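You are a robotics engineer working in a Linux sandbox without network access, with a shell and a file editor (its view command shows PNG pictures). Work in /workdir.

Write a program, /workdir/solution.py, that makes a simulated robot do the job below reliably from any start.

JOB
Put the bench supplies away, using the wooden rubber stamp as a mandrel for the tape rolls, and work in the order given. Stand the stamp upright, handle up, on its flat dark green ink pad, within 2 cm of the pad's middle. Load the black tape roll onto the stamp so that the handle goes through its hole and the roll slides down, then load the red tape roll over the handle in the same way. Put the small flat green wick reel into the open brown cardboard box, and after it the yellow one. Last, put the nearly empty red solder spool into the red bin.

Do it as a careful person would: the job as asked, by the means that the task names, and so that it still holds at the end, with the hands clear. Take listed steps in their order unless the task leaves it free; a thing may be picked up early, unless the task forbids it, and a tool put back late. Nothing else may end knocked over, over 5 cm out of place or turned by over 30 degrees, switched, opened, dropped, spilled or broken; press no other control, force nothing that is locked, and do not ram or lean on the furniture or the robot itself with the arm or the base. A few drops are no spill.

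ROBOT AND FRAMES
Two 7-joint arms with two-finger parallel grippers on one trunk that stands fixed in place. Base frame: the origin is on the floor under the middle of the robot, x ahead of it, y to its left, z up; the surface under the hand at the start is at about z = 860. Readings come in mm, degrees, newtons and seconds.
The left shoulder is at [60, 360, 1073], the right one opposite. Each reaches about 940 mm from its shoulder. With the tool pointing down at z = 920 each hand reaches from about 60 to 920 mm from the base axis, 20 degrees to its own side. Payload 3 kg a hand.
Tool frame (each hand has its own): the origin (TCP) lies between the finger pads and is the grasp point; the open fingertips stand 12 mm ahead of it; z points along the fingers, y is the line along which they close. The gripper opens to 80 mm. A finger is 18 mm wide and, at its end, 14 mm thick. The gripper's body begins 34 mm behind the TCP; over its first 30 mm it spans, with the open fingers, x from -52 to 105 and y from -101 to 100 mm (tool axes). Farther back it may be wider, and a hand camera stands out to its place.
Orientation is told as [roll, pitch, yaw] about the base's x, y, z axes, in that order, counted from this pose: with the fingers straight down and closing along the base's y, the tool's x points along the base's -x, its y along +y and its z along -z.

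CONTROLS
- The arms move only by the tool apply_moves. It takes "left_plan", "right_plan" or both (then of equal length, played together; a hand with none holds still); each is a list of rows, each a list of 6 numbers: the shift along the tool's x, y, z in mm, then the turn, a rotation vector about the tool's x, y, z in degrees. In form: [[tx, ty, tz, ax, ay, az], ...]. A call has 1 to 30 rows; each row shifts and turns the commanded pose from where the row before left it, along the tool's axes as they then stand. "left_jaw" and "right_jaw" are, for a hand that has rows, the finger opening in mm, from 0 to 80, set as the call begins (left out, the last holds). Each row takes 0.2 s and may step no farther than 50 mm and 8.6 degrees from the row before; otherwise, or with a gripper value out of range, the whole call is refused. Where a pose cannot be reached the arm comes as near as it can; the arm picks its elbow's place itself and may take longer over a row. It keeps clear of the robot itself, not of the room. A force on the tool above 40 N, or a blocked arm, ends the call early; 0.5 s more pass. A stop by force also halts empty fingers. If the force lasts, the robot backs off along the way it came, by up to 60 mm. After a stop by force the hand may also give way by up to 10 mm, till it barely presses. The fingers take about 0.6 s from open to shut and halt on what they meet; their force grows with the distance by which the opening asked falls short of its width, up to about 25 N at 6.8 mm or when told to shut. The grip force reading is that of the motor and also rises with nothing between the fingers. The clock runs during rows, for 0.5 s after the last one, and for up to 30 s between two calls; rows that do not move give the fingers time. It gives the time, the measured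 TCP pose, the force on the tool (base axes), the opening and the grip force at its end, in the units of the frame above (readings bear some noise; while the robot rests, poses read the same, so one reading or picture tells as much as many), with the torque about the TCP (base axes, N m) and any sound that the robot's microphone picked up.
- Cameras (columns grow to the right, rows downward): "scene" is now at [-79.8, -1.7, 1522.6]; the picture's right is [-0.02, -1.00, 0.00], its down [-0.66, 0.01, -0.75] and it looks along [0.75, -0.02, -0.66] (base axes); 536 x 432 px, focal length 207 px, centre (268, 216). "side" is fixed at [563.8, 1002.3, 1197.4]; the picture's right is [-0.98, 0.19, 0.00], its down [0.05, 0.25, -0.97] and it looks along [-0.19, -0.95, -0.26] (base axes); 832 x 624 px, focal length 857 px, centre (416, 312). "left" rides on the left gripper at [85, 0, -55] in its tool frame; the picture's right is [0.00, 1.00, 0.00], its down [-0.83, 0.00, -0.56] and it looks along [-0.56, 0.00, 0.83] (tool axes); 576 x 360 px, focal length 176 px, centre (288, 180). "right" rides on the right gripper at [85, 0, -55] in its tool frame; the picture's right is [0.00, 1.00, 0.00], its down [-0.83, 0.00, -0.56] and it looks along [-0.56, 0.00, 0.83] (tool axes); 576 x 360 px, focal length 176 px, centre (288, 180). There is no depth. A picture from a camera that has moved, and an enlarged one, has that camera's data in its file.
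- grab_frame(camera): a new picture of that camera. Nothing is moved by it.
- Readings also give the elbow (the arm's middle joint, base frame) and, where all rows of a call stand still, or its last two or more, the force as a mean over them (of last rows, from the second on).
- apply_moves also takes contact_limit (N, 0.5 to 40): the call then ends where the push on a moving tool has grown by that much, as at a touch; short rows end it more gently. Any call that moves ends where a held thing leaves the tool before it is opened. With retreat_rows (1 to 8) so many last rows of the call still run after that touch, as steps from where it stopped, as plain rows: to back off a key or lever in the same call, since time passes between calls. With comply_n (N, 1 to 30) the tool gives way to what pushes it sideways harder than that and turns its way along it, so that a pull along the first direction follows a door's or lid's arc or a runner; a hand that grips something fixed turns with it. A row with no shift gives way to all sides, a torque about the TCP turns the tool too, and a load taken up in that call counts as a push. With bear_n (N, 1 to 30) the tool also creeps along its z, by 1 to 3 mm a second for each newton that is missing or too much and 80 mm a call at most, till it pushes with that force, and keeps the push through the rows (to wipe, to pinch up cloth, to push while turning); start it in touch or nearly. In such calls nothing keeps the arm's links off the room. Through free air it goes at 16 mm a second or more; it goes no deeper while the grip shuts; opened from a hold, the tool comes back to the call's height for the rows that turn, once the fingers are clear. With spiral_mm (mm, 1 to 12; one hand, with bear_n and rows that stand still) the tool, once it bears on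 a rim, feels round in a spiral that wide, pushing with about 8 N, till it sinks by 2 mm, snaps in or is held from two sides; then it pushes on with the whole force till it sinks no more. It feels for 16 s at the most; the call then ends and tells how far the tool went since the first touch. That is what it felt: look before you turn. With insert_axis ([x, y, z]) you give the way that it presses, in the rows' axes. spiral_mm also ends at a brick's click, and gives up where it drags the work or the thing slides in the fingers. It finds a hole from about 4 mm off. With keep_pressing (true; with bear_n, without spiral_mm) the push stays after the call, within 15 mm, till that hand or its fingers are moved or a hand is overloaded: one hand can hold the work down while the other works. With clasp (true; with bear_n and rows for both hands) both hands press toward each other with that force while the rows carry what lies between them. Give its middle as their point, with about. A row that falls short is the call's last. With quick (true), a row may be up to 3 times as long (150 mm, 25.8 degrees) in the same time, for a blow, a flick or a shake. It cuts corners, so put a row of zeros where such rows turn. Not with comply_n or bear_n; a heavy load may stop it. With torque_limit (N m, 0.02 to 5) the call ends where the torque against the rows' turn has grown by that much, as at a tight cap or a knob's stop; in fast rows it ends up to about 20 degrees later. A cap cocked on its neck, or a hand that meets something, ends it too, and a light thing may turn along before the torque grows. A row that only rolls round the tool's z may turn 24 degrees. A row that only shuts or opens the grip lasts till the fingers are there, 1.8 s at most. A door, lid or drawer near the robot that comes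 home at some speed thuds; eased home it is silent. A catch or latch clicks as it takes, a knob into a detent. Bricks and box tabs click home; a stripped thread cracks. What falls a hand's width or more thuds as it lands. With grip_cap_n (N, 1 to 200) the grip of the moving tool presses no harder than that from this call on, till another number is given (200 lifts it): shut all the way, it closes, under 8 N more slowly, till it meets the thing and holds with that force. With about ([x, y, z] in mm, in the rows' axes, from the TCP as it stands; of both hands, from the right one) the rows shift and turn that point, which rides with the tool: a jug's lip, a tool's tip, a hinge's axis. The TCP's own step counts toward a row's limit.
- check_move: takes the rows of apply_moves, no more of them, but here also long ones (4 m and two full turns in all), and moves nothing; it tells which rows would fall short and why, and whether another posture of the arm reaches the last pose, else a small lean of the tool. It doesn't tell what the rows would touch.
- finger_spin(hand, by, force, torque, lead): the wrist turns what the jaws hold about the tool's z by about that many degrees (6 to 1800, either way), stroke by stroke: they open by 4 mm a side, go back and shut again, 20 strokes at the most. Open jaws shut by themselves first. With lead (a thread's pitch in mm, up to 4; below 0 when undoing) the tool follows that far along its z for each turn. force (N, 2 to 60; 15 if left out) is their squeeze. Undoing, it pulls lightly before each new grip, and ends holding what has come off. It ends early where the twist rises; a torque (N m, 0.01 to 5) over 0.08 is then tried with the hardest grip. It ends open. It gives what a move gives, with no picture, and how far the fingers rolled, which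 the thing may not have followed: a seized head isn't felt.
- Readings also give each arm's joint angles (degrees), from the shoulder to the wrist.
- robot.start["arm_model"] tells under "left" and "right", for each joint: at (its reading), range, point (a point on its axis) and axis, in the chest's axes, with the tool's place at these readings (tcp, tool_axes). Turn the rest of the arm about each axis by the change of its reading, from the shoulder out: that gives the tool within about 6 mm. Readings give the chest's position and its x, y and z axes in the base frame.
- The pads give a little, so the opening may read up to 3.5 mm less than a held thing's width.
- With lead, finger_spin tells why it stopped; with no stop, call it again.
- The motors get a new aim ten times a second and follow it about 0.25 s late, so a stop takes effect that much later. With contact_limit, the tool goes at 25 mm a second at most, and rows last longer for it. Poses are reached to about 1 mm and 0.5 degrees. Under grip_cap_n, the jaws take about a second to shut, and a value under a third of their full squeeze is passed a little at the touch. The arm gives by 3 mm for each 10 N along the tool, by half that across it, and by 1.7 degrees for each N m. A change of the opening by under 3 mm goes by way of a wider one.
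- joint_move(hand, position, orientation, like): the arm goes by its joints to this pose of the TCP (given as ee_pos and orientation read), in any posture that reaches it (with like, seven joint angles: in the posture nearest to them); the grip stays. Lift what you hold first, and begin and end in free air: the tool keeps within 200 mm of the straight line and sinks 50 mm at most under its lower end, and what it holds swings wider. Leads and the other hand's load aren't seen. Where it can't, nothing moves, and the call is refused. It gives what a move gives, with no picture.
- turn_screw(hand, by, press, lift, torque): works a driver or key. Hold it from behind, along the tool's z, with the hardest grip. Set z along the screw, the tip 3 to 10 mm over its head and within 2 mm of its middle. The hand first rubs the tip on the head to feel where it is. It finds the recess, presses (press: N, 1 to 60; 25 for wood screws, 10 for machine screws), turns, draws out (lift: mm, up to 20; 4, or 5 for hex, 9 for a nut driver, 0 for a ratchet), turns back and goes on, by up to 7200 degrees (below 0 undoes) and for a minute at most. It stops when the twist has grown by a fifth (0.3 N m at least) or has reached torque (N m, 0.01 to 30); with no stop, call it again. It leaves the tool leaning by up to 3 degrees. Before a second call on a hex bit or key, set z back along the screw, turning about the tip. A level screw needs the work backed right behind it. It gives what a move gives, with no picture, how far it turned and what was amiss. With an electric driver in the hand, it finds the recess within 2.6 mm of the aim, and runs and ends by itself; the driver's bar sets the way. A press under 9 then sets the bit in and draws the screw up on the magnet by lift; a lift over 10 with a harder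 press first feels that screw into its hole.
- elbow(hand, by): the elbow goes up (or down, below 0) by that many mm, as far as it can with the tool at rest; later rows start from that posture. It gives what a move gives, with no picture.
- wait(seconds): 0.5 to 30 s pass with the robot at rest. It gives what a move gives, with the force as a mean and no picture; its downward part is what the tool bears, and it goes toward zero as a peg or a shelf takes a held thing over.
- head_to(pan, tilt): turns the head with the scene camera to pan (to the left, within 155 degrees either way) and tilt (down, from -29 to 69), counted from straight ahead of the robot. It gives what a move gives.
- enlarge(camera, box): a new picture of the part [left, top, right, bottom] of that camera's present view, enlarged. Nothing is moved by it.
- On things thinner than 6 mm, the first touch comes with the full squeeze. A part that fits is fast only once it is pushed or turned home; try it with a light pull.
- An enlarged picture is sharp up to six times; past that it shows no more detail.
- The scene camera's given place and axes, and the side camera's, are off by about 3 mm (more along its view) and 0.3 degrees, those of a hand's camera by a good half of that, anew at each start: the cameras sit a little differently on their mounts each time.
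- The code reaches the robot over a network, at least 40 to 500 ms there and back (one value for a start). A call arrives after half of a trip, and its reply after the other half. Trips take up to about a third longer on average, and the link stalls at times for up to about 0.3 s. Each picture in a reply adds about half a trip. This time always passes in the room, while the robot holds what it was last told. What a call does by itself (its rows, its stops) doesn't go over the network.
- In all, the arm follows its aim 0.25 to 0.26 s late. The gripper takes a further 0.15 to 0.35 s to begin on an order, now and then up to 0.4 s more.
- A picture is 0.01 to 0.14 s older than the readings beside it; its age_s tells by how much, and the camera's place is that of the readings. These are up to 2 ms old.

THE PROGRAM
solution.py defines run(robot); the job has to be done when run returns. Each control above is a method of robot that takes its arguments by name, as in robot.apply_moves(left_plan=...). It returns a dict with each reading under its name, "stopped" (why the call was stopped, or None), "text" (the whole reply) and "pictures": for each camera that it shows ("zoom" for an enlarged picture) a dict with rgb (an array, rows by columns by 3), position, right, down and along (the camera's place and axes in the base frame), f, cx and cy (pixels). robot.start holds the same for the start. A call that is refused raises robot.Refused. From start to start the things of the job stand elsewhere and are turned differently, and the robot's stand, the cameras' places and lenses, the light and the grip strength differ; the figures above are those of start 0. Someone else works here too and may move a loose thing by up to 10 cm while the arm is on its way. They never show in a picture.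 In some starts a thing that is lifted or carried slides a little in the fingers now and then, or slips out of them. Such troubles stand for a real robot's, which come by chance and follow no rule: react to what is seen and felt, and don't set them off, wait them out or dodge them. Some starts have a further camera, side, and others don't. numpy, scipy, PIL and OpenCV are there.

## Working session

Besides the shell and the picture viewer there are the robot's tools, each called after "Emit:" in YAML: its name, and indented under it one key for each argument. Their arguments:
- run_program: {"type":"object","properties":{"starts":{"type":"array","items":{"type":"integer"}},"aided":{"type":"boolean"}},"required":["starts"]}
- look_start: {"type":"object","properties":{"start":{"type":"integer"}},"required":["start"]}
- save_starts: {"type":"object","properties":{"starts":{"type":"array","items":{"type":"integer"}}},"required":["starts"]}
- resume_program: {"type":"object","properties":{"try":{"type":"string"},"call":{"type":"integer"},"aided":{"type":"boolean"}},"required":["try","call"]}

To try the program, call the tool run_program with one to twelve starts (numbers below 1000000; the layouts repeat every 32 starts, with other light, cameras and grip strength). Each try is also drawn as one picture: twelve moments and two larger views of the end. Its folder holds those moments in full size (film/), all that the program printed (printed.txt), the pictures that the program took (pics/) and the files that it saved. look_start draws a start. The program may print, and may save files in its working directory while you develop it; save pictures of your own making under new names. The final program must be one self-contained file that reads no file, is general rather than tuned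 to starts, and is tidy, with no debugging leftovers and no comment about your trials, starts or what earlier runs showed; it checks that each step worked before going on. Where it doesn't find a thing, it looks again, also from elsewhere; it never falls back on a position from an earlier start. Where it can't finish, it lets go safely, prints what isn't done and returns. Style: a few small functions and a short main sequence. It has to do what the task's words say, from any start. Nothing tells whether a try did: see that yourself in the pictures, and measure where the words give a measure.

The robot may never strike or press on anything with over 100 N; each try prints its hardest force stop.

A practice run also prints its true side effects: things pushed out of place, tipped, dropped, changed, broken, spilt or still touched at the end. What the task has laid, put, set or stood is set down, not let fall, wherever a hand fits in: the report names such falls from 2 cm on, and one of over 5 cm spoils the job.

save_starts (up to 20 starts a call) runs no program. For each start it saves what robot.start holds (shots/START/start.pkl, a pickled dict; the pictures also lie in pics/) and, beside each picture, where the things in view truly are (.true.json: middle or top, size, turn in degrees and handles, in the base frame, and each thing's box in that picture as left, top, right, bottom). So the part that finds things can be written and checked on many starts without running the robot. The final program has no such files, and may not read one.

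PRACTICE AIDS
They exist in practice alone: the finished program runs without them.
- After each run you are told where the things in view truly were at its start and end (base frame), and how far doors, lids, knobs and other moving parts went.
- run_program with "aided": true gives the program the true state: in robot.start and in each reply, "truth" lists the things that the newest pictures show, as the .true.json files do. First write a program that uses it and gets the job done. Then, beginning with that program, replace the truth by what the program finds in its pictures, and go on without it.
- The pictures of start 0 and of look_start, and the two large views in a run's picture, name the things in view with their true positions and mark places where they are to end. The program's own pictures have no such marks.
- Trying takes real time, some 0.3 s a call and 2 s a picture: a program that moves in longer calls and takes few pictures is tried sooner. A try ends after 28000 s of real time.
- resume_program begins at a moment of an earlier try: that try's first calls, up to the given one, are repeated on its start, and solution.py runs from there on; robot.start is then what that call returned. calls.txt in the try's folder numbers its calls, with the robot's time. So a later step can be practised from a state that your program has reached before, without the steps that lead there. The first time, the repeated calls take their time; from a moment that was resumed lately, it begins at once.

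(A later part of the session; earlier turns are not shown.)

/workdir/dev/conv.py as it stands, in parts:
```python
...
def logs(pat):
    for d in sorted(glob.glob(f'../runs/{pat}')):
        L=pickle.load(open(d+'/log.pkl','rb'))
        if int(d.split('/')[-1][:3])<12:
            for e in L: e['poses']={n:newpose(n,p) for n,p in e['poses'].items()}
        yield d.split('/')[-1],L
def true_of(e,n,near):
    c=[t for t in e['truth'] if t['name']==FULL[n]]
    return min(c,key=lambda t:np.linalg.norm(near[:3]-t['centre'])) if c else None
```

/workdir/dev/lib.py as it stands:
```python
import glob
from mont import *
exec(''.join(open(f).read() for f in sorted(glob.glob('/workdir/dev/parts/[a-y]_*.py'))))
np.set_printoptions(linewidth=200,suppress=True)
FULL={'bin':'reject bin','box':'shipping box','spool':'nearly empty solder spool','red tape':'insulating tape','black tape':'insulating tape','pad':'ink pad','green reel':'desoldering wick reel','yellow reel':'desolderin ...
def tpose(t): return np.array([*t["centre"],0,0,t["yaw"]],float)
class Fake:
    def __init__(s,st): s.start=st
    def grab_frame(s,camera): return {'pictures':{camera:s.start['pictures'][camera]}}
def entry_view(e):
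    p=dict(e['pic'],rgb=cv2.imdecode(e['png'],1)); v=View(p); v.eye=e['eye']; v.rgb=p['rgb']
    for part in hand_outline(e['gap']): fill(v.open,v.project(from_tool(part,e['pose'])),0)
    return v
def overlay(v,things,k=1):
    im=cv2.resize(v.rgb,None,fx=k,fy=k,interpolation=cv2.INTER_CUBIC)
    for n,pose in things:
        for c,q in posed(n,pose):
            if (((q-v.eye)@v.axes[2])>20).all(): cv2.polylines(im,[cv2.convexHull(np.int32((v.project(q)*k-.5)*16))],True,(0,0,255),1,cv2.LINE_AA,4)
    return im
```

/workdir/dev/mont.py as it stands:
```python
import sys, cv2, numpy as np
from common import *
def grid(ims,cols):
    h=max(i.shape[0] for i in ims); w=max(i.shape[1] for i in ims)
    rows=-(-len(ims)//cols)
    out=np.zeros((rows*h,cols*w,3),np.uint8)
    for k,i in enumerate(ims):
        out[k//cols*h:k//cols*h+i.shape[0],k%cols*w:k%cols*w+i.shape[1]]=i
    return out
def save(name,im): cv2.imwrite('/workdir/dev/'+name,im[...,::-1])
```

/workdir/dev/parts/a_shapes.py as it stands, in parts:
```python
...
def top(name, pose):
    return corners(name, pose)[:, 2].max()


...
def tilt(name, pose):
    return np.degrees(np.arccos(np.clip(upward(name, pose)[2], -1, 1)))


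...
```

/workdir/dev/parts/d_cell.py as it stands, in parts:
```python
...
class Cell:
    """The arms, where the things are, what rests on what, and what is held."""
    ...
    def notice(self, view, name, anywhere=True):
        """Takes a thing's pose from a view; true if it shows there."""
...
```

```bash
cd /workdir/dev; cat parts/e_job.py parts/z_debug.py
```

```text
# ---------------------------------------------------------------- planning

Plan = namedtuple("Plan", "merit grip grasp room")


def foot_of(cell, name):
    return np.r_[cell.poses[name][:2], bottom(name, cell.poses[name])]


def goal_of(cell, step):
    """Where the step's thing is to have its foot: in the target's middle, on top of what went there before."""
    earlier = [other.thing for other in STEPS[:STEPS.index(step)] if cell.support.get(other.thing) == step.target]
    tops = [top(name, cell.poses[name]) for name in earlier]
    return np.r_[cell.poses[step.target][:2], max(tops + [BENCH + step.height])]


def placed(cell, step):
    """True if the step's thing, as last seen, is where the step wants it."""
    pose, target = cell.poses[step.thing], cell.poses[step.target]
    over = bottom(step.thing, pose) - goal_of(cell, step)[2]
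    if step.target in TRAYS:
        return beside(pose, posed(step.target, target)[0][1]) < -5 and over < 15
    return apart(pose, target) < step.slack and tilt(step.thing, pose) < 15 and abs(over) < 7


def roomiest(arm, poses, gap, obstacles):
    """Of some hand poses, the one in reach that has the most room, and that room."""
    poses = np.array([pose for pose in poses if arm.reaches(pose) and arm.reaches(at_height(pose, HOVER))])
    if not len(poses):
        return None, -100.0
    room = clearance(from_tool(hand_underside(gap), poses), obstacles)
    best = np.argmax(np.minimum(room, 12) + 0.02 * room + 60 * (room > 1.5) - [arm.awkwardness(pose) for pose in poses])
    return poses[best], room[best]


def plan_release(cell, arm, hold, foot):
    return roomiest(arm, hold.hands(foot, arm.yaws(foot)), hold.grip.width + 8, cell.obstacles_at(hold.name, foot))


def plan_delivery(cell, arm, hold, step):
    """The hand pose at the step's goal and its room. A thing held at a steep angle has to be gripped anew."""
    return plan_release(cell, arm, hold, goal_of(cell, step)) if abs(hold.pitch) < 25 else (None, -100.0)


def grasps(arm, name, pose, grip, pitch):
    """Hand poses of that pitch that close across the thing's axis."""
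    axis = upward(name, pose)
    point = pose[:3] + (grip.height - HALF[name]) * axis
    point[2] = max(point[2], BENCH + 14) + abs(pitch) / 10
    poses = [np.r_[point, 0, pitch, yaw] for yaw in arm.yaws(point)]
    along = -axis @ tool_axes(np.array(poses))
    fits = (np.abs(along[:, 1]) < 0.15) & (along[:, 2] > np.cos(np.radians(grip.lean)))
    return list(itertools.compress(poses, fits)) if over_bench(poses[0]) else []


def plan_grasp(cell, arm, step, *without):
    """A grasp with room for the hand, if possible also at the goal; the hand leans only where it must."""
    name, pose = step.thing, cell.poses[step.thing]
    usual = GRIPS["lying stamp" if name == "stamp" and tilt(name, pose) > 20 else name]
    obstacles, best = cell.obstacles_at(name, foot_of(cell, name), *without), Plan(-1000, usual, None, -100.0)
    for grip in (usual, usual._replace(opening=usual.width + (28 if name == "stamp" else 9))):
        for pitch in (0, -10, 10, -20, 20, -30, 30, -45, 45):
            grasp, room = roomiest(arm, grasps(arm, name, pose, grip, pitch), grip.opening, obstacles)
            if grasp is None:
                continue
            hold = Hold(name, grip, pose, grasp)
            room_there = plan_delivery(cell, arm, hold, step)[1]
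            askew = abs(hold.pitch - hold.hands(np.array([0, 0, BENCH]), [0])[0][4])
            merit = 3 * min(room, 4) + min(room, 10) + np.clip(room_there, -4, 10) - abs(hold.pitch) / 4 - askew / 2
            best = max(best, Plan(merit, grip, grasp, room), key=lambda plan: plan.merit)
            if room > 10 and room_there > 4:
                return best
        if best.room > 2:
            break
    return best


def choose_arm(cell, step):
    def merit(arm):
        stretch = max(apart(arm.shoulder, cell.poses[name]) for name in (step.thing, step.target))
        return plan_grasp(cell, arm, step).merit - stretch / 40

    return max(cell.arms, key=merit)


def free_spots(cell, arm, near):
    """Clear places on the bench for the held thing, first those close to the given point."""
    (x0, x1), (y0, y1) = cell.area()
    spots = block(np.arange(x0 + 60, x1, 20), np.arange(y0, y1, 20), (BENCH,))
    spots = spots[[apart(spot, arm.shoulder) < 750 and arm.side * spot[1] > -200 for spot in spots]]
    room = np.min([beside(spots, part) for part in cell.obstacles(cell.hold.name)], axis=0)
    return spots[np.argsort(0.1 * np.hypot(*(spots - near[:3]).T[:2]) - np.minimum(room, 75))[:30]]


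def vantage(arm, pose):
    """A hand pose from which the camera sees the place under the given one past the held thing."""
    for turn in sorted(range(-120, 121, 20), key=abs):
        yaw = pose[5] + turn
        shifted = pose + [50 * np.cos(np.radians(yaw)), 50 * np.sin(np.radians(yaw)), 0, 0, 0, turn]
        if arm.reaches(at_height(shifted, HOVER)):
            return shifted
    return pose


# ---------------------------------------------------------------- handling

def approach(cell, arm, step):
    """Comes down round the step's thing by stages, looking and planning anew at each; gives the grip if it got there."""
    name = step.thing
    for stage in ("high", "near", "round"):
        before = cell.poses[name]
        _, grip, grasp, room = plan_grasp(cell, arm, step)
        if grasp is None or (stage != "high" and room < 1):
            return None
        if stage == "high" or apart(arm.pose, grasp) > 8 or np.abs(arm.pose - grasp)[3:].max() > 10:
            arrived = arm.travel(at_height(grasp, HOVER), jaw=80)
        if stage != "high":
            arrived = arm.settle(at_height(grasp, top(name, before) + 25), within=3, jaw=grip.opening)
        if arrived and stage == "round":
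            arrived = arm.settle(grasp, step=5, contact_limit=6) or arm.pose[2] < grasp[2] + 3
        if not arrived or not cell.watch(arm, name):
            return None
    if apart(before, cell.poses[name]) > 7:
        return None
    cell.poses[name] = before  # from so low the view is too flat to measure by
    return grip


def pick(cell, arm, step):
    """Takes the step's thing; true once it is gripped."""
    name, grip = step.thing, approach(cell, arm, step)
    if grip is None:
        return False
    if arm.jaws(0, grip_cap_n=grip.force) or abs(arm.gap - grip.width) > 5:
        arm.jaws(grip.opening)
        cell.lose(name)
        return False
    cell.hold = Hold(name, grip, cell.poses[name], arm.pose)
    return True


def slipped(cell, arm):
    return arm.gap < cell.hold.grip.width - 6


def carry(cell, arm, goal):
    """Takes the held thing to over the goal, clear of the things on the way; true if it gets there."""
    name = cell.hold.name
    load = (corners(name, cell.hold.thing(arm.pose)) - arm.pose[:3]) @ tool_axes(arm.pose)
    outline = np.vstack([hand_underside(arm.gap), load])
    route = from_tool(outline, np.linspace(at_height(arm.pose, 0), at_height(goal, 0), 40)).reshape(-1, 3)
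    height = max(goal[2], BENCH + 20 - route[:, 2].min())
    for part in cell.obstacles(name)[:-1]:
        height = max(height, part[:, 2].max() + 12 - route[beside(route, part) < 15, 2].min(initial=np.inf))
    if height > arm.pose[2] + 3 and arm.move(at_height(arm.pose, height), step=15):
        return False
    return arm.settle(at_height(goal, height), within=3, step=30)


def let_go(cell, arm):
    """Opens the fingers. If the stamp goes along with one of them, it is gripped and let go again."""
    name, grip = cell.hold.name, cell.hold.grip
    cell.hold = None
    arm.jaws(grip.opening if name == "stamp" else grip.width + 8)
    for _ in range(8 if name == "stamp" and grip.width < 20 else 0):
        if cell.notice(arm.look(), name, anywhere=False) and apart(cell.poses[name], arm.pose) < 10:
            break
        arm.jaws(0, grip_cap_n=6)
        arm.jaws(grip.opening)


def set_down(cell, arm, foot, depth=12):
    """Lowers the held thing on to that point until it touches, and lets go; true if it did."""
    name, start = cell.hold.name, arm.pose[2]
    goal = cell.hold.hands(foot, [arm.pose[5]])[0]
    if not arm.settle(at_height(goal, start), within=1.2):
        return False
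    if arm.settle(at_height(goal, min(goal[2] + 7, start)), step=4, contact_limit=3):
        arm.move(at_height(goal, goal[2] - depth), step=1, contact_limit=2)
    if slipped(cell, arm):
        return False
    if arm.pose[2] > goal[2] + 6:
        arm.move(at_height(arm.pose, start), step=10)
        return False
    pose = cell.hold.thing(arm.pose)
    floor = bottom(name, pose) if bottom(name, pose) < foot[2] - 5 else foot[2]
    cell.poses[name] = resting(name, levelled(pose), floor)
    cell.unsure.discard(name)
    let_go(cell, arm)
    return True


def deliver(cell, arm, step):
    """Brings the held thing over its target, as that is now seen, and sets it down; true if it did."""
    if placed(cell, step) and abs(cell.hold.pitch) < 25:
        goal = cell.hold.hands(goal_of(cell, step), [arm.pose[5]])[0]
        arm.move(at_height(arm.pose, max(arm.pose[2], goal[2]) + 4), step=4)
        return set_down(cell, arm, goal_of(cell, step))
    for tries_left in reversed(range(4)):
        release, room = plan_delivery(cell, arm, cell.hold, step)
        if room < 1:
            return False
        height = max(CARRY, top(step.target, cell.poses[step.target]) + 32)
        if not carry(cell, arm, at_height(vantage(arm, release), height)) or not cell.watch(arm, step.target):
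            return False
        if step.target == "stamp" and not placed(cell, STEPS[0]):
            cell.lose("stamp")
            return False
        target, foot = cell.poses[step.target], goal_of(cell, step)
        release, room = plan_delivery(cell, arm, cell.hold, step)
        if room < 1 or not carry(cell, arm, at_height(release, arm.pose[2])):
            return False
        view = cell.observe(arm)
        ready = view is not None and (cell.stays(view, step.target, target) or not tries_left)
        if ready and set_down(cell, arm, foot, depth=foot[2] - BENCH - step.height + 12):
            return True
        if slipped(cell, arm):
            return False
    return False


def put_aside(cell, arm, near):
    """Frees the hand: sets the held thing down on the open bench, or notes that it has slipped out."""
    name = cell.hold.name
    for spot in free_spots(cell, arm, near):
        if slipped(cell, arm):
            break
        release, room = plan_release(cell, arm, cell.hold, spot)
        askew = room > 2 and abs(release[4] - cell.hold.pitch) > 3
        if room > 2 and carry(cell, arm, release) and set_down(cell, arm, spot):
            if askew:
                cell.lose(name)
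            return
    if not slipped(cell, arm):
        arm.move(at_height(arm.pose, BENCH + 14), step=3, contact_limit=3)
    cell.poses[name] = resting(name, levelled(cell.hold.thing(arm.pose)))
    cell.lose(name)
    cell.hold = None
    arm.jaws(max(arm.gap + 8, 30))


def check(cell, arm, step):
    """Looks from above whether the thing rests where the step wants it, and if so counts the step as done."""
    arm.travel(at_height(arm.pose, HOVER))
    cell.support[step.thing] = step.target
    view = arm.look()
    seen = cell.notice(view, step.thing)
    cell.notice(view, step.target, anywhere=False)
    if not (seen and placed(cell, step)):
        cell.lose(step.thing)


def make_room(cell, step):
    """Puts aside the thing, of those still to be handled, that most hinders the grasp of the step's own."""
    def room_without(other):
        return max(plan_grasp(cell, arm, step, other.thing).room for arm in cell.arms)

    loose = [other for other in STEPS if other != step and apart(cell.poses[other.thing], cell.poses[step.thing]) < 130
             and (other.thing not in cell.support or other.thing in cell.riders(step.thing))]
    other = max(loose, key=room_without, default=step)
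    if room_without(other) > room_without(step):
        arm = cell.take(choose_arm(cell, other))
        if pick(cell, arm, other):
            cell.support.pop(other.thing, None)
            put_aside(cell, arm, arm.pose)


def attempt(cell, step):
    """One try at a step."""
    arm = cell.take(choose_arm(cell, step))
    if pick(cell, arm, step):
        if deliver(cell, arm, step):
            check(cell, arm, step)
        else:
            put_aside(cell, arm, (cell.poses[step.thing] + cell.poses[step.target]) / 2)
    elif not cell.missing and all(plan_grasp(cell, arm, step).room < 1 for arm in cell.arms):
        if placed(cell, step):
            cell.support[step.thing] = step.target
            cell.unsure.discard(step.thing)
        else:
            make_room(cell, step)
            cell.lose(step.thing)


def open_steps(cell):
    return [step for step in STEPS if step.thing not in cell.support]


def run(robot):
    cell = Cell(robot)
    for _ in range(ATTEMPTS):
        if not open_steps(cell) or not cell.survey():
            break
        attempt(cell, open_steps(cell)[0])
    for arm in cell.arms:
        arm.park()
    if cell.missing:
        print("Not found:", ", ".join(sorted(cell.missing)))
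    for step in open_steps(cell):
        print(f"Not done: {step.thing} to {step.target}")


# ================================================================ development only
import pickle as _pk, time as _tm, traceback as _tb
np.set_printoptions(linewidth=200, suppress=True)
_S = {"clock": 0, "truth": {}, "log": [], "cell": None, "depth": 0}
_FULL = {'bin': 'reject bin', 'box': 'shipping box', 'spool': 'nearly empty solder spool', 'red tape': 'insulating tape', 'black tape': 'insulating tape', 'pad': 'ink pad', 'green reel': 'desoldering wick reel', 'yellow reel': 'desoldering wick reel', 'stamp': 'rubber stamp'}
_DROPS = []   # DROPS
_SEED = 0     # SEED


def _say(*a):
    print(f"{_S['clock']:6.1f} " + "  " * _S["depth"], *a)


def _err(name, pose):
    c = [t for t in _S["truth"] if t["name"] == _FULL.get(name)]
    if not c: return ""
    t = min(c, key=lambda t: np.linalg.norm(pose[:3] - t["centre"]))
    return f"ERR {(pose[:3] - t['centre']).round(1)} tilt {tilt(name, pose):.0f}/{t.get('tilt')}"


class _Robot:
    def __init__(s, r): s.r, s.start = r, r.start
    def __getattr__(s, k):
        f = getattr(s.r, k)
        if k == "Refused": return f
        def g(**a):
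            r = f(**a)
            _S["calls"] = _S.get("calls", 0) + 1
            _S["clock"] = r.get("clock", _S["clock"]); _S["reply"] = r
            if r.get("pictures"): _S["truth"] = r.get("truth") or []; _S["pic"] = list(r["pictures"].values())[0]
            return r
        return g


def _wrap(owner, name, show, head=None):
    f = owner[name] if isinstance(owner, dict) else getattr(owner, name)
    def g(*a, **k):
        if head: _say(">", name, head(*a, **k)); _S["depth"] += 1
        try: r = f(*a, **k)
        finally:
            if head: _S["depth"] -= 1
        s = show(r, *a, **k)
        if s is not None: _say(name, s)
        return r
    if isinstance(owner, dict): owner[name] = g
    else: setattr(owner, name, g)


def _look(r, arm):
    c = _S["cell"]
    _S["log"].append(dict(clock=_S["clock"], hand=arm.name, pose=arm.pose.copy(), gap=arm.gap, eye=r.eye.copy(), truth=_S["truth"], poses=dict(c.poses), support=dict(c.support), held=c.hold and c.hold.name,
                          unsure=set(c.unsure), missing=set(c.missing), pic={k: v for k, v in _S["pic"].items() if k != "rgb"}, png=cv2.imencode(".png", _S["pic"]["rgb"])[1]))
    return f"#{len(_S['log']) - 1} {arm.name} mount {np.median(arm.mount_errors, axis=0).round(1) if arm.mount_errors else None} n={len(arm.mount_errors)} call {_S['calls']}"


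_Q = [0]
_names = lambda a: [x.thing if isinstance(x, Step) else x for x in a if isinstance(x, (str, Step))]
_wrap(Match, "quality", lambda r, *a: _Q.__setitem__(0, r))
_wrap(globals(), "search", lambda r, v, n, *a: (_Q.__setitem__(0, r[1]), f"{n} q {r[1]:.2f}")[1])
_wrap(Arm, "move", lambda r, s, *g, **k: f"{s.name[0]} {g[-1].round(1)} err {(s.pose - g[-1]).round(1)} gap {s.gap} F {_S['reply'][s.name + '_wrist_force']} {k} " + (f"JOINTS {_S['reply'][s.name + '_joint angles']} " if np.abs(s.pose - g[-1])[3:].max() > 3 else "") + "" + ("STOP " + r[:80] if r else ""))
_wrap(Arm, "look", _look)
_wrap(Cell, "__init__", lambda r, s, *a: _S.__setitem__("cell", s))
_wrap(Cell, "notice", lambda r, s, v, n, **k: (f"{n} {r} q {_Q[0]:.2f} " + (f"{s.poses[n].round(1)} {_err(n, s.poses[n])}" if n in s.poses else "")) if k.get("anywhere", True) else
      (f"(aside) {n} {_err(n, s.poses[n])}" if r and _S["truth"] and n in _FULL and min([apart(s.poses[n], np.array(t["centre"])) for t in _S["truth"] if t["name"] == _FULL[n]] + [99]) > 5 else None))
_wrap(Cell, "notice_held", lambda r, s, v, a: f"{s.hold.name} {r} q {_Q[0]:.2f} off {s.hold.offset.round(1)} pitch {s.hold.pitch:.1f} {_err(s.hold.name, s.poses[s.hold.name])}")
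_wrap(Cell, "stays", lambda r, s, v, n, p: f"{n} RESULT {r} q {_Q[0]:.2f}")
_wrap(Cell, "lose", lambda r, s, n: f"NOTE {n}")
_wrap(globals(), "plan_grasp", lambda r, c, a, s, *w: f"{w or str()}{a.name[0]} {s.thing} {None if r.grasp is None else r.grasp.round(0)} open {r.grip.opening} room {r.room:.1f} merit {r.merit:.0f}")

_carry = carry


def carry(cell, arm, goal):
    """Practice of the recovery: lets the thing fall somewhere on its way, best over another thing."""
    name = cell.hold.name
    if name not in _DROPS:
        return _carry(cell, arm, goal)
    _DROPS.remove(name)
    rng = _S["rng"]
    route = np.linspace(at_height(arm.pose, goal[2]), goal, 60)[3:]
    room = np.min([beside(route, part) for part in cell.obstacles(name)], axis=0)
    weight = np.where(room < 18, 1.0, 0.02)
    spot = route[rng.choice(len(route), p=weight / weight.sum())]
    if not _carry(cell, arm, spot): return False
    arm.jaws(min(80, arm.gap + 25)); arm.jaws(0)
    _say("NOTE forced drop of", name, "at", arm.pose.round(0))
    return False


for _n in ("pick", "deliver", "put_aside", "check", "attempt", "set_down", "make_room"):
    _wrap(globals(), _n, lambda r, *a, **k: f"RESULT {r} {_names(a)}", lambda *a, **k: _names(a))
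_survey = Cell.survey
def _sv(s):
    if not s.missing: return True
    _say("> survey", sorted(s.missing)); r = _survey(s); _say("survey RESULT", r); return r
Cell.survey = _sv
_run = run
ATTEMPTS = 10 + 3 * len(_DROPS)


def run(robot):
    t = _tm.process_time()
    _S["rng"] = np.random.default_rng(int(abs(sum(robot.start["left_ee_pos"])) * 10) + _SEED)
    try:
        _run(_Robot(robot))
    except Exception:
        print("EXCEPTION", _tb.format_exc())
    _say("END cpu", round(_tm.process_time() - t))
    _pk.dump(_S["log"], open("log.pkl", "wb"))
    print("\n" * 3000)
```

View /workdir/start0/pics/000_scene.png

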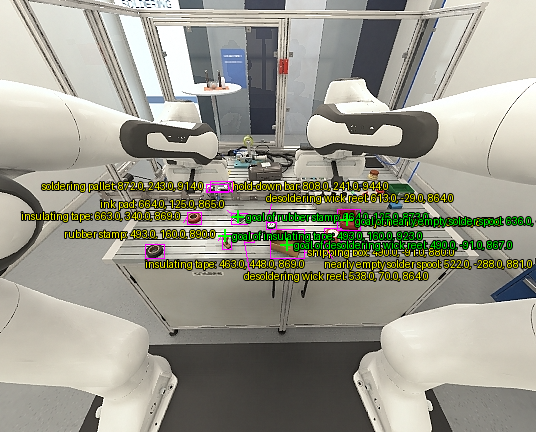

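```bash
cd /workdir/dev; cat events.py show.py ed.py conv.py; grep -v "plan_grasp" ../runs/015_start16/printed.txt | grep -v '^$' | cut -c1-190 | sed -n 45,150p
```

```text
import sys,re,glob
for d in sorted(glob.glob(f'/workdir/runs/{sys.argv[1]}_start*'),key=lambda d:int(d.split('start')[1])):
    L=[l.rstrip() for l in open(d+'/printed.txt') if l.strip()]
    if not L: continue
    print('==',d.split('/')[-1],L[-1].strip(),'looks',sum(' look #' in l for l in L),'attempts',sum('> attempt' in l for l in L))
    step='';look=''
    for i,l in enumerate(L):
        m=re.search(r"> attempt \['([^']*)'",l)
        if m: step=m[1]
        m=re.search(r"look (#\d+)",l)
        if m: look=m[1]
        s=re.sub(r'\s+',' ',l)
        if 'RESULT False' in l or 'left the tool' in l or 'the held' in l or 'EXCEPTION' in l or 'Not ' in l or '> survey' in l and i or '> put_aside' in l or '> make_room' in l or 'passed its' in l or ('notice' in l and ' False ' in l and step) or 'NOTE' in l or 'refused' in l:
            print('  ',step,look,'|',s[:170])
        elif 'notice' in l and step:
            m=re.search(r'ERR \[(.*?)\]',l)
            if m and max(abs(float(x)) for x in m[1].split())>(3.5 if 'held' in l else 5): print('  ',step,look,'| BIGERR',s[:170])
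from lib import *
import sys
# show.py run:idx[,idx] ... ; overlay of believed poses after the look
ims=[]
for a in sys.argv[1:]:
    r,idx=a.split(':')
    L=pickle.load(open(f'../runs/{r}/log.pkl','rb'))
    for i in map(int,idx.split(',')):
        e=L[i]; v=entry_view(e); n=L[min(i+1,len(L)-1)]
        im=overlay(v,[(k,p) for k,p in n['poses'].items() if k!='panel'],k=1) if os.environ.get('O') else v.rgb.copy()
        im=cv2.resize(im[:, 108:468],None,fx=1.25,fy=1.25,interpolation=cv2.INTER_CUBIC)
        cv2.putText(im,f'{r[4:]} #{i}',(5,20),0,.6,(255,0,0),2)
        ims.append(im)
save('m1.png',grid(ims,min(4,len(ims))))
def sub(p,a,b):
    p='/workdir/dev/parts/'+p; s=open(p).read(); assert s.count(a)==1,(p,a,s.count(a)); open(p,'w').write(s.replace(a,b))
def between(p,a,b,new):
    p='/workdir/dev/parts/'+p; s=open(p).read(); i=s.index(a); j=s.index(b,i) if b else len(s); open(p,'w').write(s[:i]+new+s[j:])
from lib import *
def newpose(n,p):  # poses of the first logs: foot, spin, heading, tilt
    R=Rotation.from_euler("ZYZ",[p[4],p[5],p[3]-p[4]],degrees=True).as_matrix()
    return pose_of(p[:3]+R[:,2]*HALF[n],R)
def logs(pat):
    for d in sorted(glob.glob(f'../runs/{pat}')):
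        L=pickle.load(open(d+'/log.pkl','rb'))
        if int(d.split('/')[-1][:3])<12:
            for e in L: e['poses']={n:newpose(n,p) for n,p in e['poses'].items()}
        yield d.split('/')[-1],L
def true_of(e,n,near):
    c=[t for t in e['truth'] if t['name']==FULL[n]]
    return min(c,key=lambda t:np.linalg.norm(near[:3]-t['centre'])) if c else None
  33.5    > deliver ['stamp']
  35.4      move l [ 504.4 -177.3  950.     0.2    0.2   -3.5] err [-0.1  0.2 -0.4  0.   0.   0. ] gap 11.3 F [0.2, -0.2, -0.5] {'step': 15} 
  39.4      move l [645.4 300.8 950.    0.    0.2  -3. ] err [-0.5 -0.2  1.   0.2  0.1  0. ] gap 11.3 F [0.1, -0.8, 0.4] {'step': 30} 
  39.4      look #5 left mount [ 0.9 -0.5 -2. ] n=1 call 17
  39.4      notice_held stamp True q 1.00 off [-0.1 -0.  -1.7] pitch 0.2 ERR [ 0.  -0.4  0.7] tilt 0/0
  39.4      notice pad True q 0.95 [594.6 300.  865.2   0.   -0.   77.7] ERR [-0.4  1.   0.2] tilt 0/0
  39.4      look #6 left mount [ 0.9 -0.5 -2. ] n=1 call 18
  39.4      notice_held stamp True q 1.00 off [-0.1 -0.  -1.7] pitch 0.2 ERR [ 0.  -0.4 -0.3] tilt 0/0
  39.4      notice pad True q 0.95 [594.6 299.4 865.2   0.   -0.   77.5] ERR [-0.4  0.4  0.2] tilt 0/0
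  41.8      move l [594.5 299.4 951.    0.    0.2  -3.5] err [ 0.3  0.3 -0.2 -0.2 -0.1  0.2] gap 11.3 F [0.0, -0.1, -0.1] {'step': 30} 
  41.8      look #7 left mount [ 0.9 -0.5 -2. ] n=1 call 20
  41.8      notice_held stamp True q 1.00 off [-0.1  0.  -1.7] pitch 0.2 ERR [ 0.9 -0.3 -0.5] tilt 0/0
  41.8      stays pad RESULT True q 0.92
  41.8      > set_down []
  43.1        move l [594.5 299.4 950.8   0.    0.2  -3.3] err [ 0.4 -0.   0.1  0.3 -0.  -0.1] gap 11.3 F [-0.2, 0.0, -0.1] {} 
  46.1        move l [594.5 299.4 905.8   0.    0.2  -3.3] err [ 0.4 -1.  -0.8 -0.2  0.1  0. ] gap 11.3 F [-0.1, 0.3, -0.4] {'step': 4, 'contact_limit': 3} 
  48.5        move l [594.5 299.4 886.8   0.    0.2  -3.3] err [ 0.9 -0.  11.9 -0.2  0.1  0. ] gap 11.3 F [-0.2, 0.7, -0.1] {'step': 1, 'contact_limit': 2} STOP stopped in row 9 (left hand):
  49.9        move l [595.4 299.4 898.7  -0.2   0.3  -3.3] err [0. 0. 0. 0. 0. 0.] gap 50.3 F [-1.0, 0.7, -0.7] {'jaw': 50} 
  49.9        look #8 left mount [ 0.9 -0.5 -2. ] n=1 call 25
  49.9      set_down RESULT True []
  49.9    deliver RESULT True ['stamp']
  49.9    > check ['stamp']
  52.1      move l [ 595.4  299.4 1000.    -0.2    0.3   -3.3] err [-1.2 -0.9  0.2  0.   0.  -0. ] gap 50.3 F [1.3, -1.0, -0.5] {'step': 20} 
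  52.9      move l [ 595.4  299.4 1000.    -0.2    0.3   -3.3] err [ 0.3  0.8  0.2  0.   0.  -0. ] gap 50.3 F [0.1, 1.2, 0.0] {'jaw': None} 
  52.9      look #9 left mount [ 0.9 -0.5 -2. ] n=1 call 28
  52.9      notice stamp True q 0.95 [595.2 299.7 900.5   0.   -0.   52.3] ERR [0.2 0.7 0.5] tilt 0/0
  52.9    check RESULT None ['stamp']
  52.9  attempt RESULT None ['stamp']
  52.9  > attempt ['black tape']
  52.9    > pick ['black tape']
  58.1      move l [ 748.7  310.7 1000.     0.     0.     6.9] err [-0.3  0.3  1.2  0.1 -0.2 -0.1] gap 79.8 F [-0.2, 0.6, -0.2] {'jaw': 80} 
  58.1      look #10 left mount [ 1.3 -0.2 -2.1] n=2 call 30
  58.1      notice black tape True q 0.91 [746.9 306.  869.5   0.    0.    0. ] ERR [-0.1 -0.   0.5] tilt 0/0
  58.1      look #11 left mount [ 1.7 -0.1 -2.1] n=3 call 31
  58.1      notice black tape True q 0.90 [747.3 305.9 869.5   0.    0.    0. ] ERR [ 0.3 -0.1  0.5] tilt 0/0
  66.5      move l [ 747.3  305.9 1000.     0.    20.  -169.5] err [ 0.9 -0.8 -0.8  0.   0.   0.1] gap 79.8 F [-0.5, 0.5, -0.4] {'jaw': 80} 
  67.7      move l [ 747.3  305.9  904.     0.    20.  -169.5] err [-0.5 -0.1  0.9  0.   0.1  0.1] gap 79.8 F [-0.7, -0.2, 0.6] {'jaw': 80} 
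  67.7      look #12 left mount [ 1.8 -0.1 -2.1] n=4 call 34
  67.7      notice black tape True q 0.94 [748.2 305.7 869.5   0.    0.    0. ] ERR [ 1.2 -0.3  0.5] tilt 0/0
  70.2      move l [ 748.2  305.7  904.     0.    20.  -169.5] err [-0.6  0.2 -0.5  0.   0.   0.1] gap 79.8 F [1.3, -0.3, 0.5] {'jaw': 80} 
  71.8      move l [ 748.2  305.7  879.     0.    20.  -169.5] err [ 0.3 -0.6  0.2  0.   0.  -0.4] gap 79.8 F [0.2, 0.5, 0.1] {'step': 5, 'contact_limit': 6} 
  71.8      look #13 left mount [ 1.9  0.  -2. ] n=5 call 37
  71.8      notice black tape True q 0.96 [748.2 305.7 869.5   0.    0.    0. ] ERR [ 1.2 -0.3  0.5] tilt 0/0
  74.2      move l [ 748.5  305.1  879.2    0.    20.  -169.9] err [-0.1  0.  -0.1  0.   0.   0. ] gap 59.3 F [-0.3, 0.2, 1.3] {'jaw': 0, 'grip_cap_n': 200} 
  74.2    pick RESULT True ['black tape']
  74.2    > deliver ['black tape']
  76.4      move l [ 748.4  305.1  981.1    0.    20.  -169.9] err [-0.5  0.7 -0.6  0.   0.   0. ] gap 59.3 F [-1.0, -0.2, 0.4] {'step': 15} 
  78.2      move l [ 588.1  281.3  981.1    0.    20.  -154.9] err [ 0.6 -0.9  0.1  0.  -0.3  0.5] gap 59.3 F [0.4, 0.6, -1.5] {'step': 30} 
  79.6      move l [ 588.7  280.4  981.2    0.    19.7 -154.4] err [ 0.  -0.2  0.4  0.   0.  -0.1] gap 80.0 F [0.2, -0.6, 0.7] {'jaw': 80} 
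  81.3      move l [ 588.7  280.2  981.6    0.    19.7 -154.5] err [0. 0. 0. 0. 0. 0.] gap 0.0 F [0.5, -0.3, 0.5] {'jaw': 0} 
  81.3      NOTE forced drop of black tape at [ 589.  280.  982.    0.   20. -154.]
  81.3    deliver RESULT False ['black tape']
  81.3    > put_aside []
  81.3      lose NOTE black tape
  83.2      move l [ 588.7  280.2  981.6    0.    19.7 -154.5] err [0. 0. 0. 0. 0. 0.] gap 30.0 F [0.3, 1.0, 0.3] {'jaw': 30} 
  83.2    put_aside RESULT None []
  83.2  attempt RESULT None ['black tape']
  83.2  > survey ['black tape']
  84.0  move l [ 588.7  280.2 1000.     0.    19.7 -154.5] err [ 0.   0.2 -1.   0.   0.   0. ] gap 30.0 F [-0.3, 0.9, -0.1] {'step': 20} 
  88.8  move l [ 608.6  280.1 1030.     0.     0.     0. ] err [-0.4 -0.1  0.6  0.1  0.   0. ] gap 80.1 F [0.4, -0.2, -0.8] {'jaw': 80} 
  88.8  look #14 left mount [ 1.8  0.1 -2.1] n=6 call 46
  88.8  search black tape q 0.91
  88.8  notice black tape True q 0.91 [552.9 207.1 869.5   0.    0.   30.5] ERR [-0.1  0.1  0.5] tilt 0/180
  88.8  survey RESULT True
  88.8  > attempt ['black tape']
  88.8    > pick ['black tape']
  93.6      move l [ 552.9  207.1 1000.     0.     0.     5.8] err [-0.2  0.   0.4  0.1 -0.3 -0.3] gap 80.1 F [-0.3, 0.3, 0.0] {'jaw': 80} 
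  93.6      look #15 left mount [ 1.7  0.  -2.1] n=7 call 48
  93.6      notice black tape True q 0.90 [552.7 207.  869.5   0.    0.   38.8] ERR [-0.3  0.   0.5] tilt 0/180
  96.0      move l [552.7 207.  904.    0.    0.   13.7] err [ 0.3 -0.5  0.5 -0.1  0.1  0.2] gap 80.1 F [0.2, -1.0, 0.5] {'jaw': 80} 
  96.0      look #16 left mount [ 1.7  0.  -2.1] n=7 call 50
  96.0      notice black tape True q 0.95 [553.  207.  869.5   0.    0.   55. ] ERR [-0.  -0.   0.5] tilt 0/180
  97.9      move l [553.  207.  904.    0.    0.   13.8] err [ 0.1 -0.2 -0.3 -0.1  0.1  0. ] gap 80.1 F [0.6, -0.3, 0.0] {'jaw': 80} 
  99.7      move l [553.  207.  877.    0.    0.   13.8] err [-0.2  1.1  0.1 -0.1  0.1  0. ] gap 80.1 F [0.2, 1.0, -0.5] {'step': 5, 'contact_limit': 6} 
  99.7      look #17 left mount [ 1.7  0.  -2.1] n=7 call 53
  99.7      notice black tape True q 0.97 [553.  207.3 869.5   0.    0.   66.6] ERR [-0.   0.3  0.5] tilt 0/180
 102.7      move l [552.8 208.1 877.1  -0.1   0.1  13.8] err [ 0.1 -0.4  0.2  0.3 -0.2  0. ] gap 60.7 F [0.1, 0.2, 0.3] {'jaw': 0, 'grip_cap_n': 200} 
 102.7    pick RESULT True ['black tape']
 102.7    > deliver ['black tape']
 104.8      move l [552.9 207.7 962.5   0.2  -0.1  13.8] err [-0.6 -0.6 -0.6  0.   0.1  0. ] gap 60.7 F [0.2, 0.1, -1.1] {'step': 15} 
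 106.0      move l [596.2 256.5 962.5   0.1  -0.1  13.2] err [ 0.5  0.3 -0.4 -0.2 -0.2 -0. ] gap 60.7 F [0.7, -0.3, 0.0] {'step': 30} 
 107.3      move l [596.7 256.8 962.1  -0.1  -0.3  13.2] err [ 0.1  0.2  0.4  0.  -0.1  0. ] gap 79.8 F [-0.3, -0.3, 0.3] {'jaw': 80} 
 109.1      move l [596.8 257.  962.5  -0.1  -0.4  13.2] err [ 0.  -0.1  0.   0.   0.   0. ] gap 0.1 F [1.1, 0.1, -0.2] {'jaw': 0} 
 109.1      NOTE forced drop of black tape at [597. 257. 962.  -0.  -0.  13.]
 109.1    deliver RESULT False ['black tape']
 109.1    > put_aside []
 109.1      lose NOTE black tape
 110.5      move l [596.8 256.9 962.5  -0.1  -0.4  13.2] err [0.  0.1 0.  0.  0.  0. ] gap 30.0 F [0.0, -0.4, 0.3] {'jaw': 30} 
 110.5    put_aside RESULT None []
 110.5  attempt RESULT None ['black tape']
 110.5  > survey ['black tape']
 111.5  move l [ 596.8  257.  1000.    -0.1   -0.4   13.2] err [-0.1 -0.2 -0.1  0.   0.   0. ] gap 30.0 F [0.0, -0.7, -0.1] {'step': 20} 
 113.0  move l [ 616.7  256.9 1030.     0.     0.     0. ] err [1.2 0.2 0.6 0.2 0.4 0. ] gap 79.7 F [-0.7, -0.9, -0.2] {'jaw': 80} 
 113.0  look #18 left mount [ 1.7  0.  -2.1] n=7 call 62
 113.0  search black tape q 0.91
 113.0  notice black tape True q 0.91 [592.7 252.8 875.7   9.1  -7.9  13.6] ERR [ 0.7 -0.2 -0.3] tilt 12/167
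 113.0  survey RESULT True
 113.0  > attempt ['black tape']
 113.0    > pick ['black tape']
 118.8      move l [ 592.   251.4 1000.     0.     0.   -72.5] err [-1.1 -0.7 -0.3  0.  -0.3 -0.3] gap 79.7 F [-0.6, -0.6, -0.5] {'jaw': 80} 
 118.8      look #19 left mount [ 1.7  0.  -2.1] n=7 call 64
 118.8      notice black tape True q 0.86 [593.9 248.8 869.5   0.    0.   26.4] ERR [ 1.9 -4.2 -6.5] tilt 0/167
 118.8      look #20 left mount [ 1.7  0.  -2.1] n=7 call 65
 118.8      notice black tape True q 0.86 [593.6 248.9 869.5   0.    0.   34.2] ERR [ 1.6 -4.1 -6.5] tilt 0/167
 121.9      move l [593.6 248.9 904.    0.    0.  -68.8] err [ 0.2  0.3 -0.6 -0.1 -0.1 -0. ] gap 79.7 F [0.0, -0.1, 0.5] {'jaw': 80} 
 121.9      look #21 left mount [ 1.7  0.  -2.1] n=7 call 67
```

```bash
cd /workdir/dev; cat lib.py t_fit.py t_black.py
```

```text
import glob
from mont import *
exec(''.join(open(f).read() for f in sorted(glob.glob('/workdir/dev/parts/[a-y]_*.py'))))
np.set_printoptions(linewidth=200,suppress=True)
FULL={'bin':'reject bin','box':'shipping box','spool':'nearly empty solder spool','red tape':'insulating tape','black tape':'insulating tape','pad':'ink pad','green reel':'desoldering wick reel','yellow reel':'desoldering wick reel','stamp':'rubber stamp'}
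def tpose(t): return np.array([*t["centre"],0,0,t["yaw"]],float)
class Fake:
    def __init__(s,st): s.start=st
    def grab_frame(s,camera): return {'pictures':{camera:s.start['pictures'][camera]}}
def entry_view(e):
    p=dict(e['pic'],rgb=cv2.imdecode(e['png'],1)); v=View(p); v.eye=e['eye']; v.rgb=p['rgb']
    for part in hand_outline(e['gap']): fill(v.open,v.project(from_tool(part,e['pose'])),0)
    return v
def overlay(v,things,k=1):
    im=cv2.resize(v.rgb,None,fx=k,fy=k,interpolation=cv2.INTER_CUBIC)
    for n,pose in things:
        for c,q in posed(n,pose):
            if (((q-v.eye)@v.axes[2])>20).all(): cv2.polylines(im,[cv2.convexHull(np.int32((v.project(q)*k-.5)*16))],True,(0,0,255),1,cv2.LINE_AA,4)
    return im
from conv import *
import collections,time
R=collections.defaultdict(list); t0=time.process_time()
for run,L in logs('010_*'):
    for i,e in enumerate(L):
        v=None
        for n in ('black tape','red tape','green reel','yellow reel','spool','stamp'):
            if n not in e['poses']: continue
            p=e['poses'][n]
            if e['held']==n:
                t=true_of(e,n,e['pose'])
                if t is None or n=='stamp': continue
                v=v or entry_view(e)
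                c=Cell.__new__(Cell); c.poses=dict(e['poses']); 
                a=Arm.__new__(Arm); a.pose=e['pose']
                c.hold=Hold(n,None,np.r_[np.array(t['centre'])+[1.5,1.5,1.5],0,0,0],e['pose'])
                ok=c.notice_held(v,a); d=tool_axes(e['pose']).T@(c.poses[n][:3]-t['centre'])
                R[n,'held'].append([*d,tilt(n,c.poses[n]),ok,0]); continue
            if n in e['support'] or apart(p,e['pose'])>12 or e['held']: continue
            t=true_of(e,n,p)
            if t is None or apart(p,np.array(t['centre']))>10: continue
            v=v or entry_view(e)
            others=[x for k,q in e['poses'].items() if k!=n for x in posed(k,q)]
            lvl='hover' if e['pose'][2]>990 else 'mid' if e['pose'][2]>top(n,p)+15 else 'low'
            for free in (False,True):
                q,qu=fit(v,n,[p+[2,-2,3*free,5*free,0,0]],others,free)
                d=tool_axes(e['pose']*[1,1,1,0,0,1]).T@(q[:3]-t['centre'])
                R[n,lvl+('F' if free else '')].append([*d,tilt(n,q),qu,0])
for k in sorted(R):
    a=np.array(R[k],float); print(f'{k[0]:12s}{k[1]:7s} n{len(a):3d} mean',a[:,:4].mean(0).round(1),'maxabs',np.abs(a[:,:4]).max(0).round(1),'q min/med',a[:,4].min().round(2),np.median(a[:,4]).round(2))
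print(time.process_time()-t0)
import sys,collections
exec(open("lib.py").read()); exec(open("conv.py").read().replace("from lib import *",""))

D=[]
for s in range(22):
    st=load(s); B=Bof(s)
    T=[t for t in truth(s) if 'tape' in t['name']]
    c=Cell(Fake(st)); v=c.arms[0].look(); v.rgb=st['pictures']['left']['rgb']
    t=max(T,key=lambda t:fit(v,'black tape',[np.r_[t['centre'],0,0,0.]],[])[1])
    D.append(('far',v,np.r_[t['centre'],0,0,0.]+[0,0,.5,0,0,0],[],FREE_BENCH+(B[:2]+[0,-285])[:,None],np.zeros(6)))
for run,L in list(logs('007_*'))+list(logs('010_*')):
    for i,e in enumerate(L):
        n='black tape'
        if n not in e['poses'] or e['held'] or n in e['support']: continue
        p=e['poses'][n]
        if apart(p,e['pose'])>12: continue
        t=true_of(e,n,p)
        if t is None or apart(p,np.array(t['centre']))>10: continue
        lvl='hover' if e['pose'][2]>990 else 'mid' if e['pose'][2]>top(n,p)+15 else 'low'
        D.append((lvl,entry_view(e),np.r_[t['centre'],0,0,0.]+[0,0,.5,0,0,0],[x for k,q in e['poses'].items() if k!=n for x in posed(k,q)],FREE_BENCH+e['poses']['panel'][:2,None],e['pose']))
def hsv(rgb):
    rgb=np.float32(rgb); grey = rgb[(rgb.min(2) > 0.7 * rgb.max(2)) & (rgb.max(2) > 70) & (rgb.max(2) < 250)]
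    white=np.percentile(grey,60,axis=0)
    return cv2.split(cv2.cvtColor(rgb/np.float32(white),cv2.COLOR_RGB2HSV))
for spec in sys.argv[1:]:
    R=collections.defaultdict(list)
    for lvl,v,p,others,area,hand in D:
        hue,sat,value=hsv(v.rgb); v.colours['dark']=np.float32(eval(spec.split(';')[0])); SHADOW=float(spec.split(';')[1])
        a,qa=fit(v,'black tape',[p+[2,-2,0,0,0,0]],others)
        m=Match(v,'black tape',p,others,12); b=m.refine(p+[1,1,2,3,0,0],[*v.ways(p),*TIPS],4,1)
        fp=search(v,'black tape',area,others+[('dark',corners('black tape',p))])[1] if lvl in('far','hover') else 0
        T=tool_axes(hand*[1,1,1,0,0,1]).T
        R[lvl].append([*(T@(a-p)[:3])[:2],*(T@(b-p)[:3])[[0,2]],tilt('black tape',b),qa,fp])
    print(spec)
    for k,a in R.items():
        a=np.array(a); print(f'  {k:6s} n{len(a)} mean',a[:,:5].mean(0).round(1),'max',np.abs(a[:,:5]).max(0).round(1),'q',np.percentile(a[:,5],[0,10,50]).round(2),'fp',np.sort(a[:,6])[-3:].round(2))
```

```bash
cd /workdir/dev; cp -r parts parts_v2; cat > t_unsure.py <<'E'
from conv import *
import sys
for run,L in logs(sys.argv[1]):
    for i,e in enumerate(L):
        for n in e['unsure']:
            if e['held'] or (e['pose'][2]<top(n,e['poses'][n])+12): continue
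            c=Cell.__new__(Cell); c.poses=dict(e['poses']); c.support=dict(e['support']); c.unsure=set(e['unsure']); c.missing=set(e['missing'])
            ok=c.notice(entry_view(e),n); p=c.poses[n]; t=true_of(e,n,p)
            if t is None: print(run,i,n,ok,'not in view'); continue
            tt=t['tilt'] if n=='stamp' else min(t['tilt'],180-t['tilt'])
            err=p[:3]-t['centre']
            print(run,i,n,ok,'z',int(e['pose'][2]),err.round(1),f"tilt {tilt(n,p):.0f}/{tt}", '   <<<<' if not ok or np.abs(err).max()>4 or abs(tilt(n,p)-tt)>8 else '')
E
python t_unsure.py '015_*' > o1.txt; grep -c . o1.txt; grep '<<<\|not in' o1.txt
```

```text
118
015_start15 14 black tape True z 1030 [-0.7  0.2  6.6] tilt 12/0    <<<<
015_start15 18 black tape False z 1029 [106.5 125.1   0.5] tilt 0/0    <<<<
015_start15 19 black tape False z 1169 [106.5 125.1   0.5] tilt 0/0    <<<<
015_start15 20 black tape False z 1169 [106.5 125.1   0.5] tilt 0/0    <<<<
015_start15 21 black tape False z 1170 [106.5 125.1   0.5] tilt 0/0    <<<<
015_start15 22 black tape False z 1168 [106.5 125.1   0.5] tilt 0/0    <<<<
015_start15 23 black tape False z 1101 [106.5 125.1   0.5] tilt 0/0    <<<<
015_start15 24 black tape False z 1102 [106.5 125.1   0.5] tilt 0/0    <<<<
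015_start15 25 black tape False z 1098 [106.5 125.1   0.5] tilt 0/0    <<<<
015_start15 26 black tape False z 1098 [106.5 125.1   0.5] tilt 0/0    <<<<
015_start15 27 black tape False z 1061 [106.5 125.1   0.5] tilt 0/0    <<<<
015_start15 28 black tape False z 1059 [106.5 125.1   0.5] tilt 0/0    <<<<
015_start15 29 black tape False z 1061 [106.5 125.1   0.5] tilt 0/0    <<<<
015_start15 30 black tape False z 1060 [106.5 125.1   0.5] tilt 0/0    <<<<
015_start16 19 black tape True z 999 [ 1.9 -4.2 -6.5] tilt 0/13    <<<<
015_start16 20 black tape True z 999 [ 1.6 -4.1 -6.5] tilt 0/13    <<<<
015_start16 23 black tape True z 914 [-0.5 -7.3 -6.5] tilt 0/13    <<<<
015_start16 24 black tape True z 914 [-0.6 -7.4 -6.5] tilt 0/13    <<<<
015_start16 28 stamp True z 1030 [-3.9  1.   8.7] tilt 83/100    <<<<
015_start16 29 stamp True z 1000 [-0.3  0.8  5.1] tilt 88/100    <<<<
015_start16 30 stamp True z 1000 [-0.3  0.8  4.4] tilt 90/100    <<<<
015_start16 31 stamp True z 925 [-1.3  1.3  4.8] tilt 90/100    <<<<
015_start16 33 stamp True z 1029 [-3.4  0.3 10. ] tilt 85/85    <<<<
015_start16 34 stamp True z 999 [-1.7  2.  12.1] tilt 84/85    <<<<
015_start16 35 stamp True z 1030 [-1.9  0.2  5.8] tilt 87/85    <<<<
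015_start16 36 stamp True z 1000 [-0.6  1.2  5.3] tilt 88/85    <<<<
015_start16 37 stamp True z 1029 [-1.  -0.1  4.5] tilt 87/85    <<<<
015_start17 12 black tape True z 1028 [-0.6  0.1  6.2] tilt 11/0    <<<<
015_start18 18 black tape True z 1029 [-1.4  3.5  2.2] tilt 79/90    <<<<
015_start18 19 black tape False z 998 [-1.4  3.5  2.2] tilt 79/90    <<<<
015_start18 21 black tape False z 998 [-0.8  1.   1.3] tilt 87/90    <<<<
015_start18 23 black tape False z 1000 [-0.3  0.   1.1] tilt 89/90    <<<<
015_start18 25 black tape False z 998 [-0.7 -0.3  0.9] tilt 90/90    <<<<
015_start18 27 black tape False z 1001 [-0.1  0.   1. ] tilt 90/90    <<<<
015_start18 29 black tape False z 1001 [-0.4 -0.3  0.9] tilt 90/90    <<<<
015_start18 31 black tape False z 999 [-0.4 -0.   0.9] tilt 90/90    <<<<
015_start18 33 black tape False z 1000 [-0.7 -0.3  1. ] tilt 90/90    <<<<
015_start18 35 black tape False z 1000 [-0.7 -0.   1. ] tilt 90/90    <<<<
015_start18 37 black tape False z 999 [-0.5 -0.2  0.9] tilt 90/90    <<<<
015_start18 39 black tape False z 1000 [-0.8 -0.3  1. ] tilt 90/90    <<<<
015_start18 41 black tape False z 1001 [-0.3 -0.3  1. ] tilt 90/90    <<<<
015_start18 43 black tape False z 999 [-0.2 -0.1  0.9] tilt 90/90    <<<<
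015_start18 45 black tape False z 999 [-0.8 -0.4  1. ] tilt 89/90    <<<<
015_start18 47 black tape False z 1000 [-0.9 -0.3  1. ] tilt 90/90    <<<<
015_start18 49 black tape False z 999 [-0.5  0.   1. ] tilt 90/90    <<<<
015_start18 51 black tape False z 1001 [-0.4 -0.4  0.9] tilt 90/90    <<<<
```

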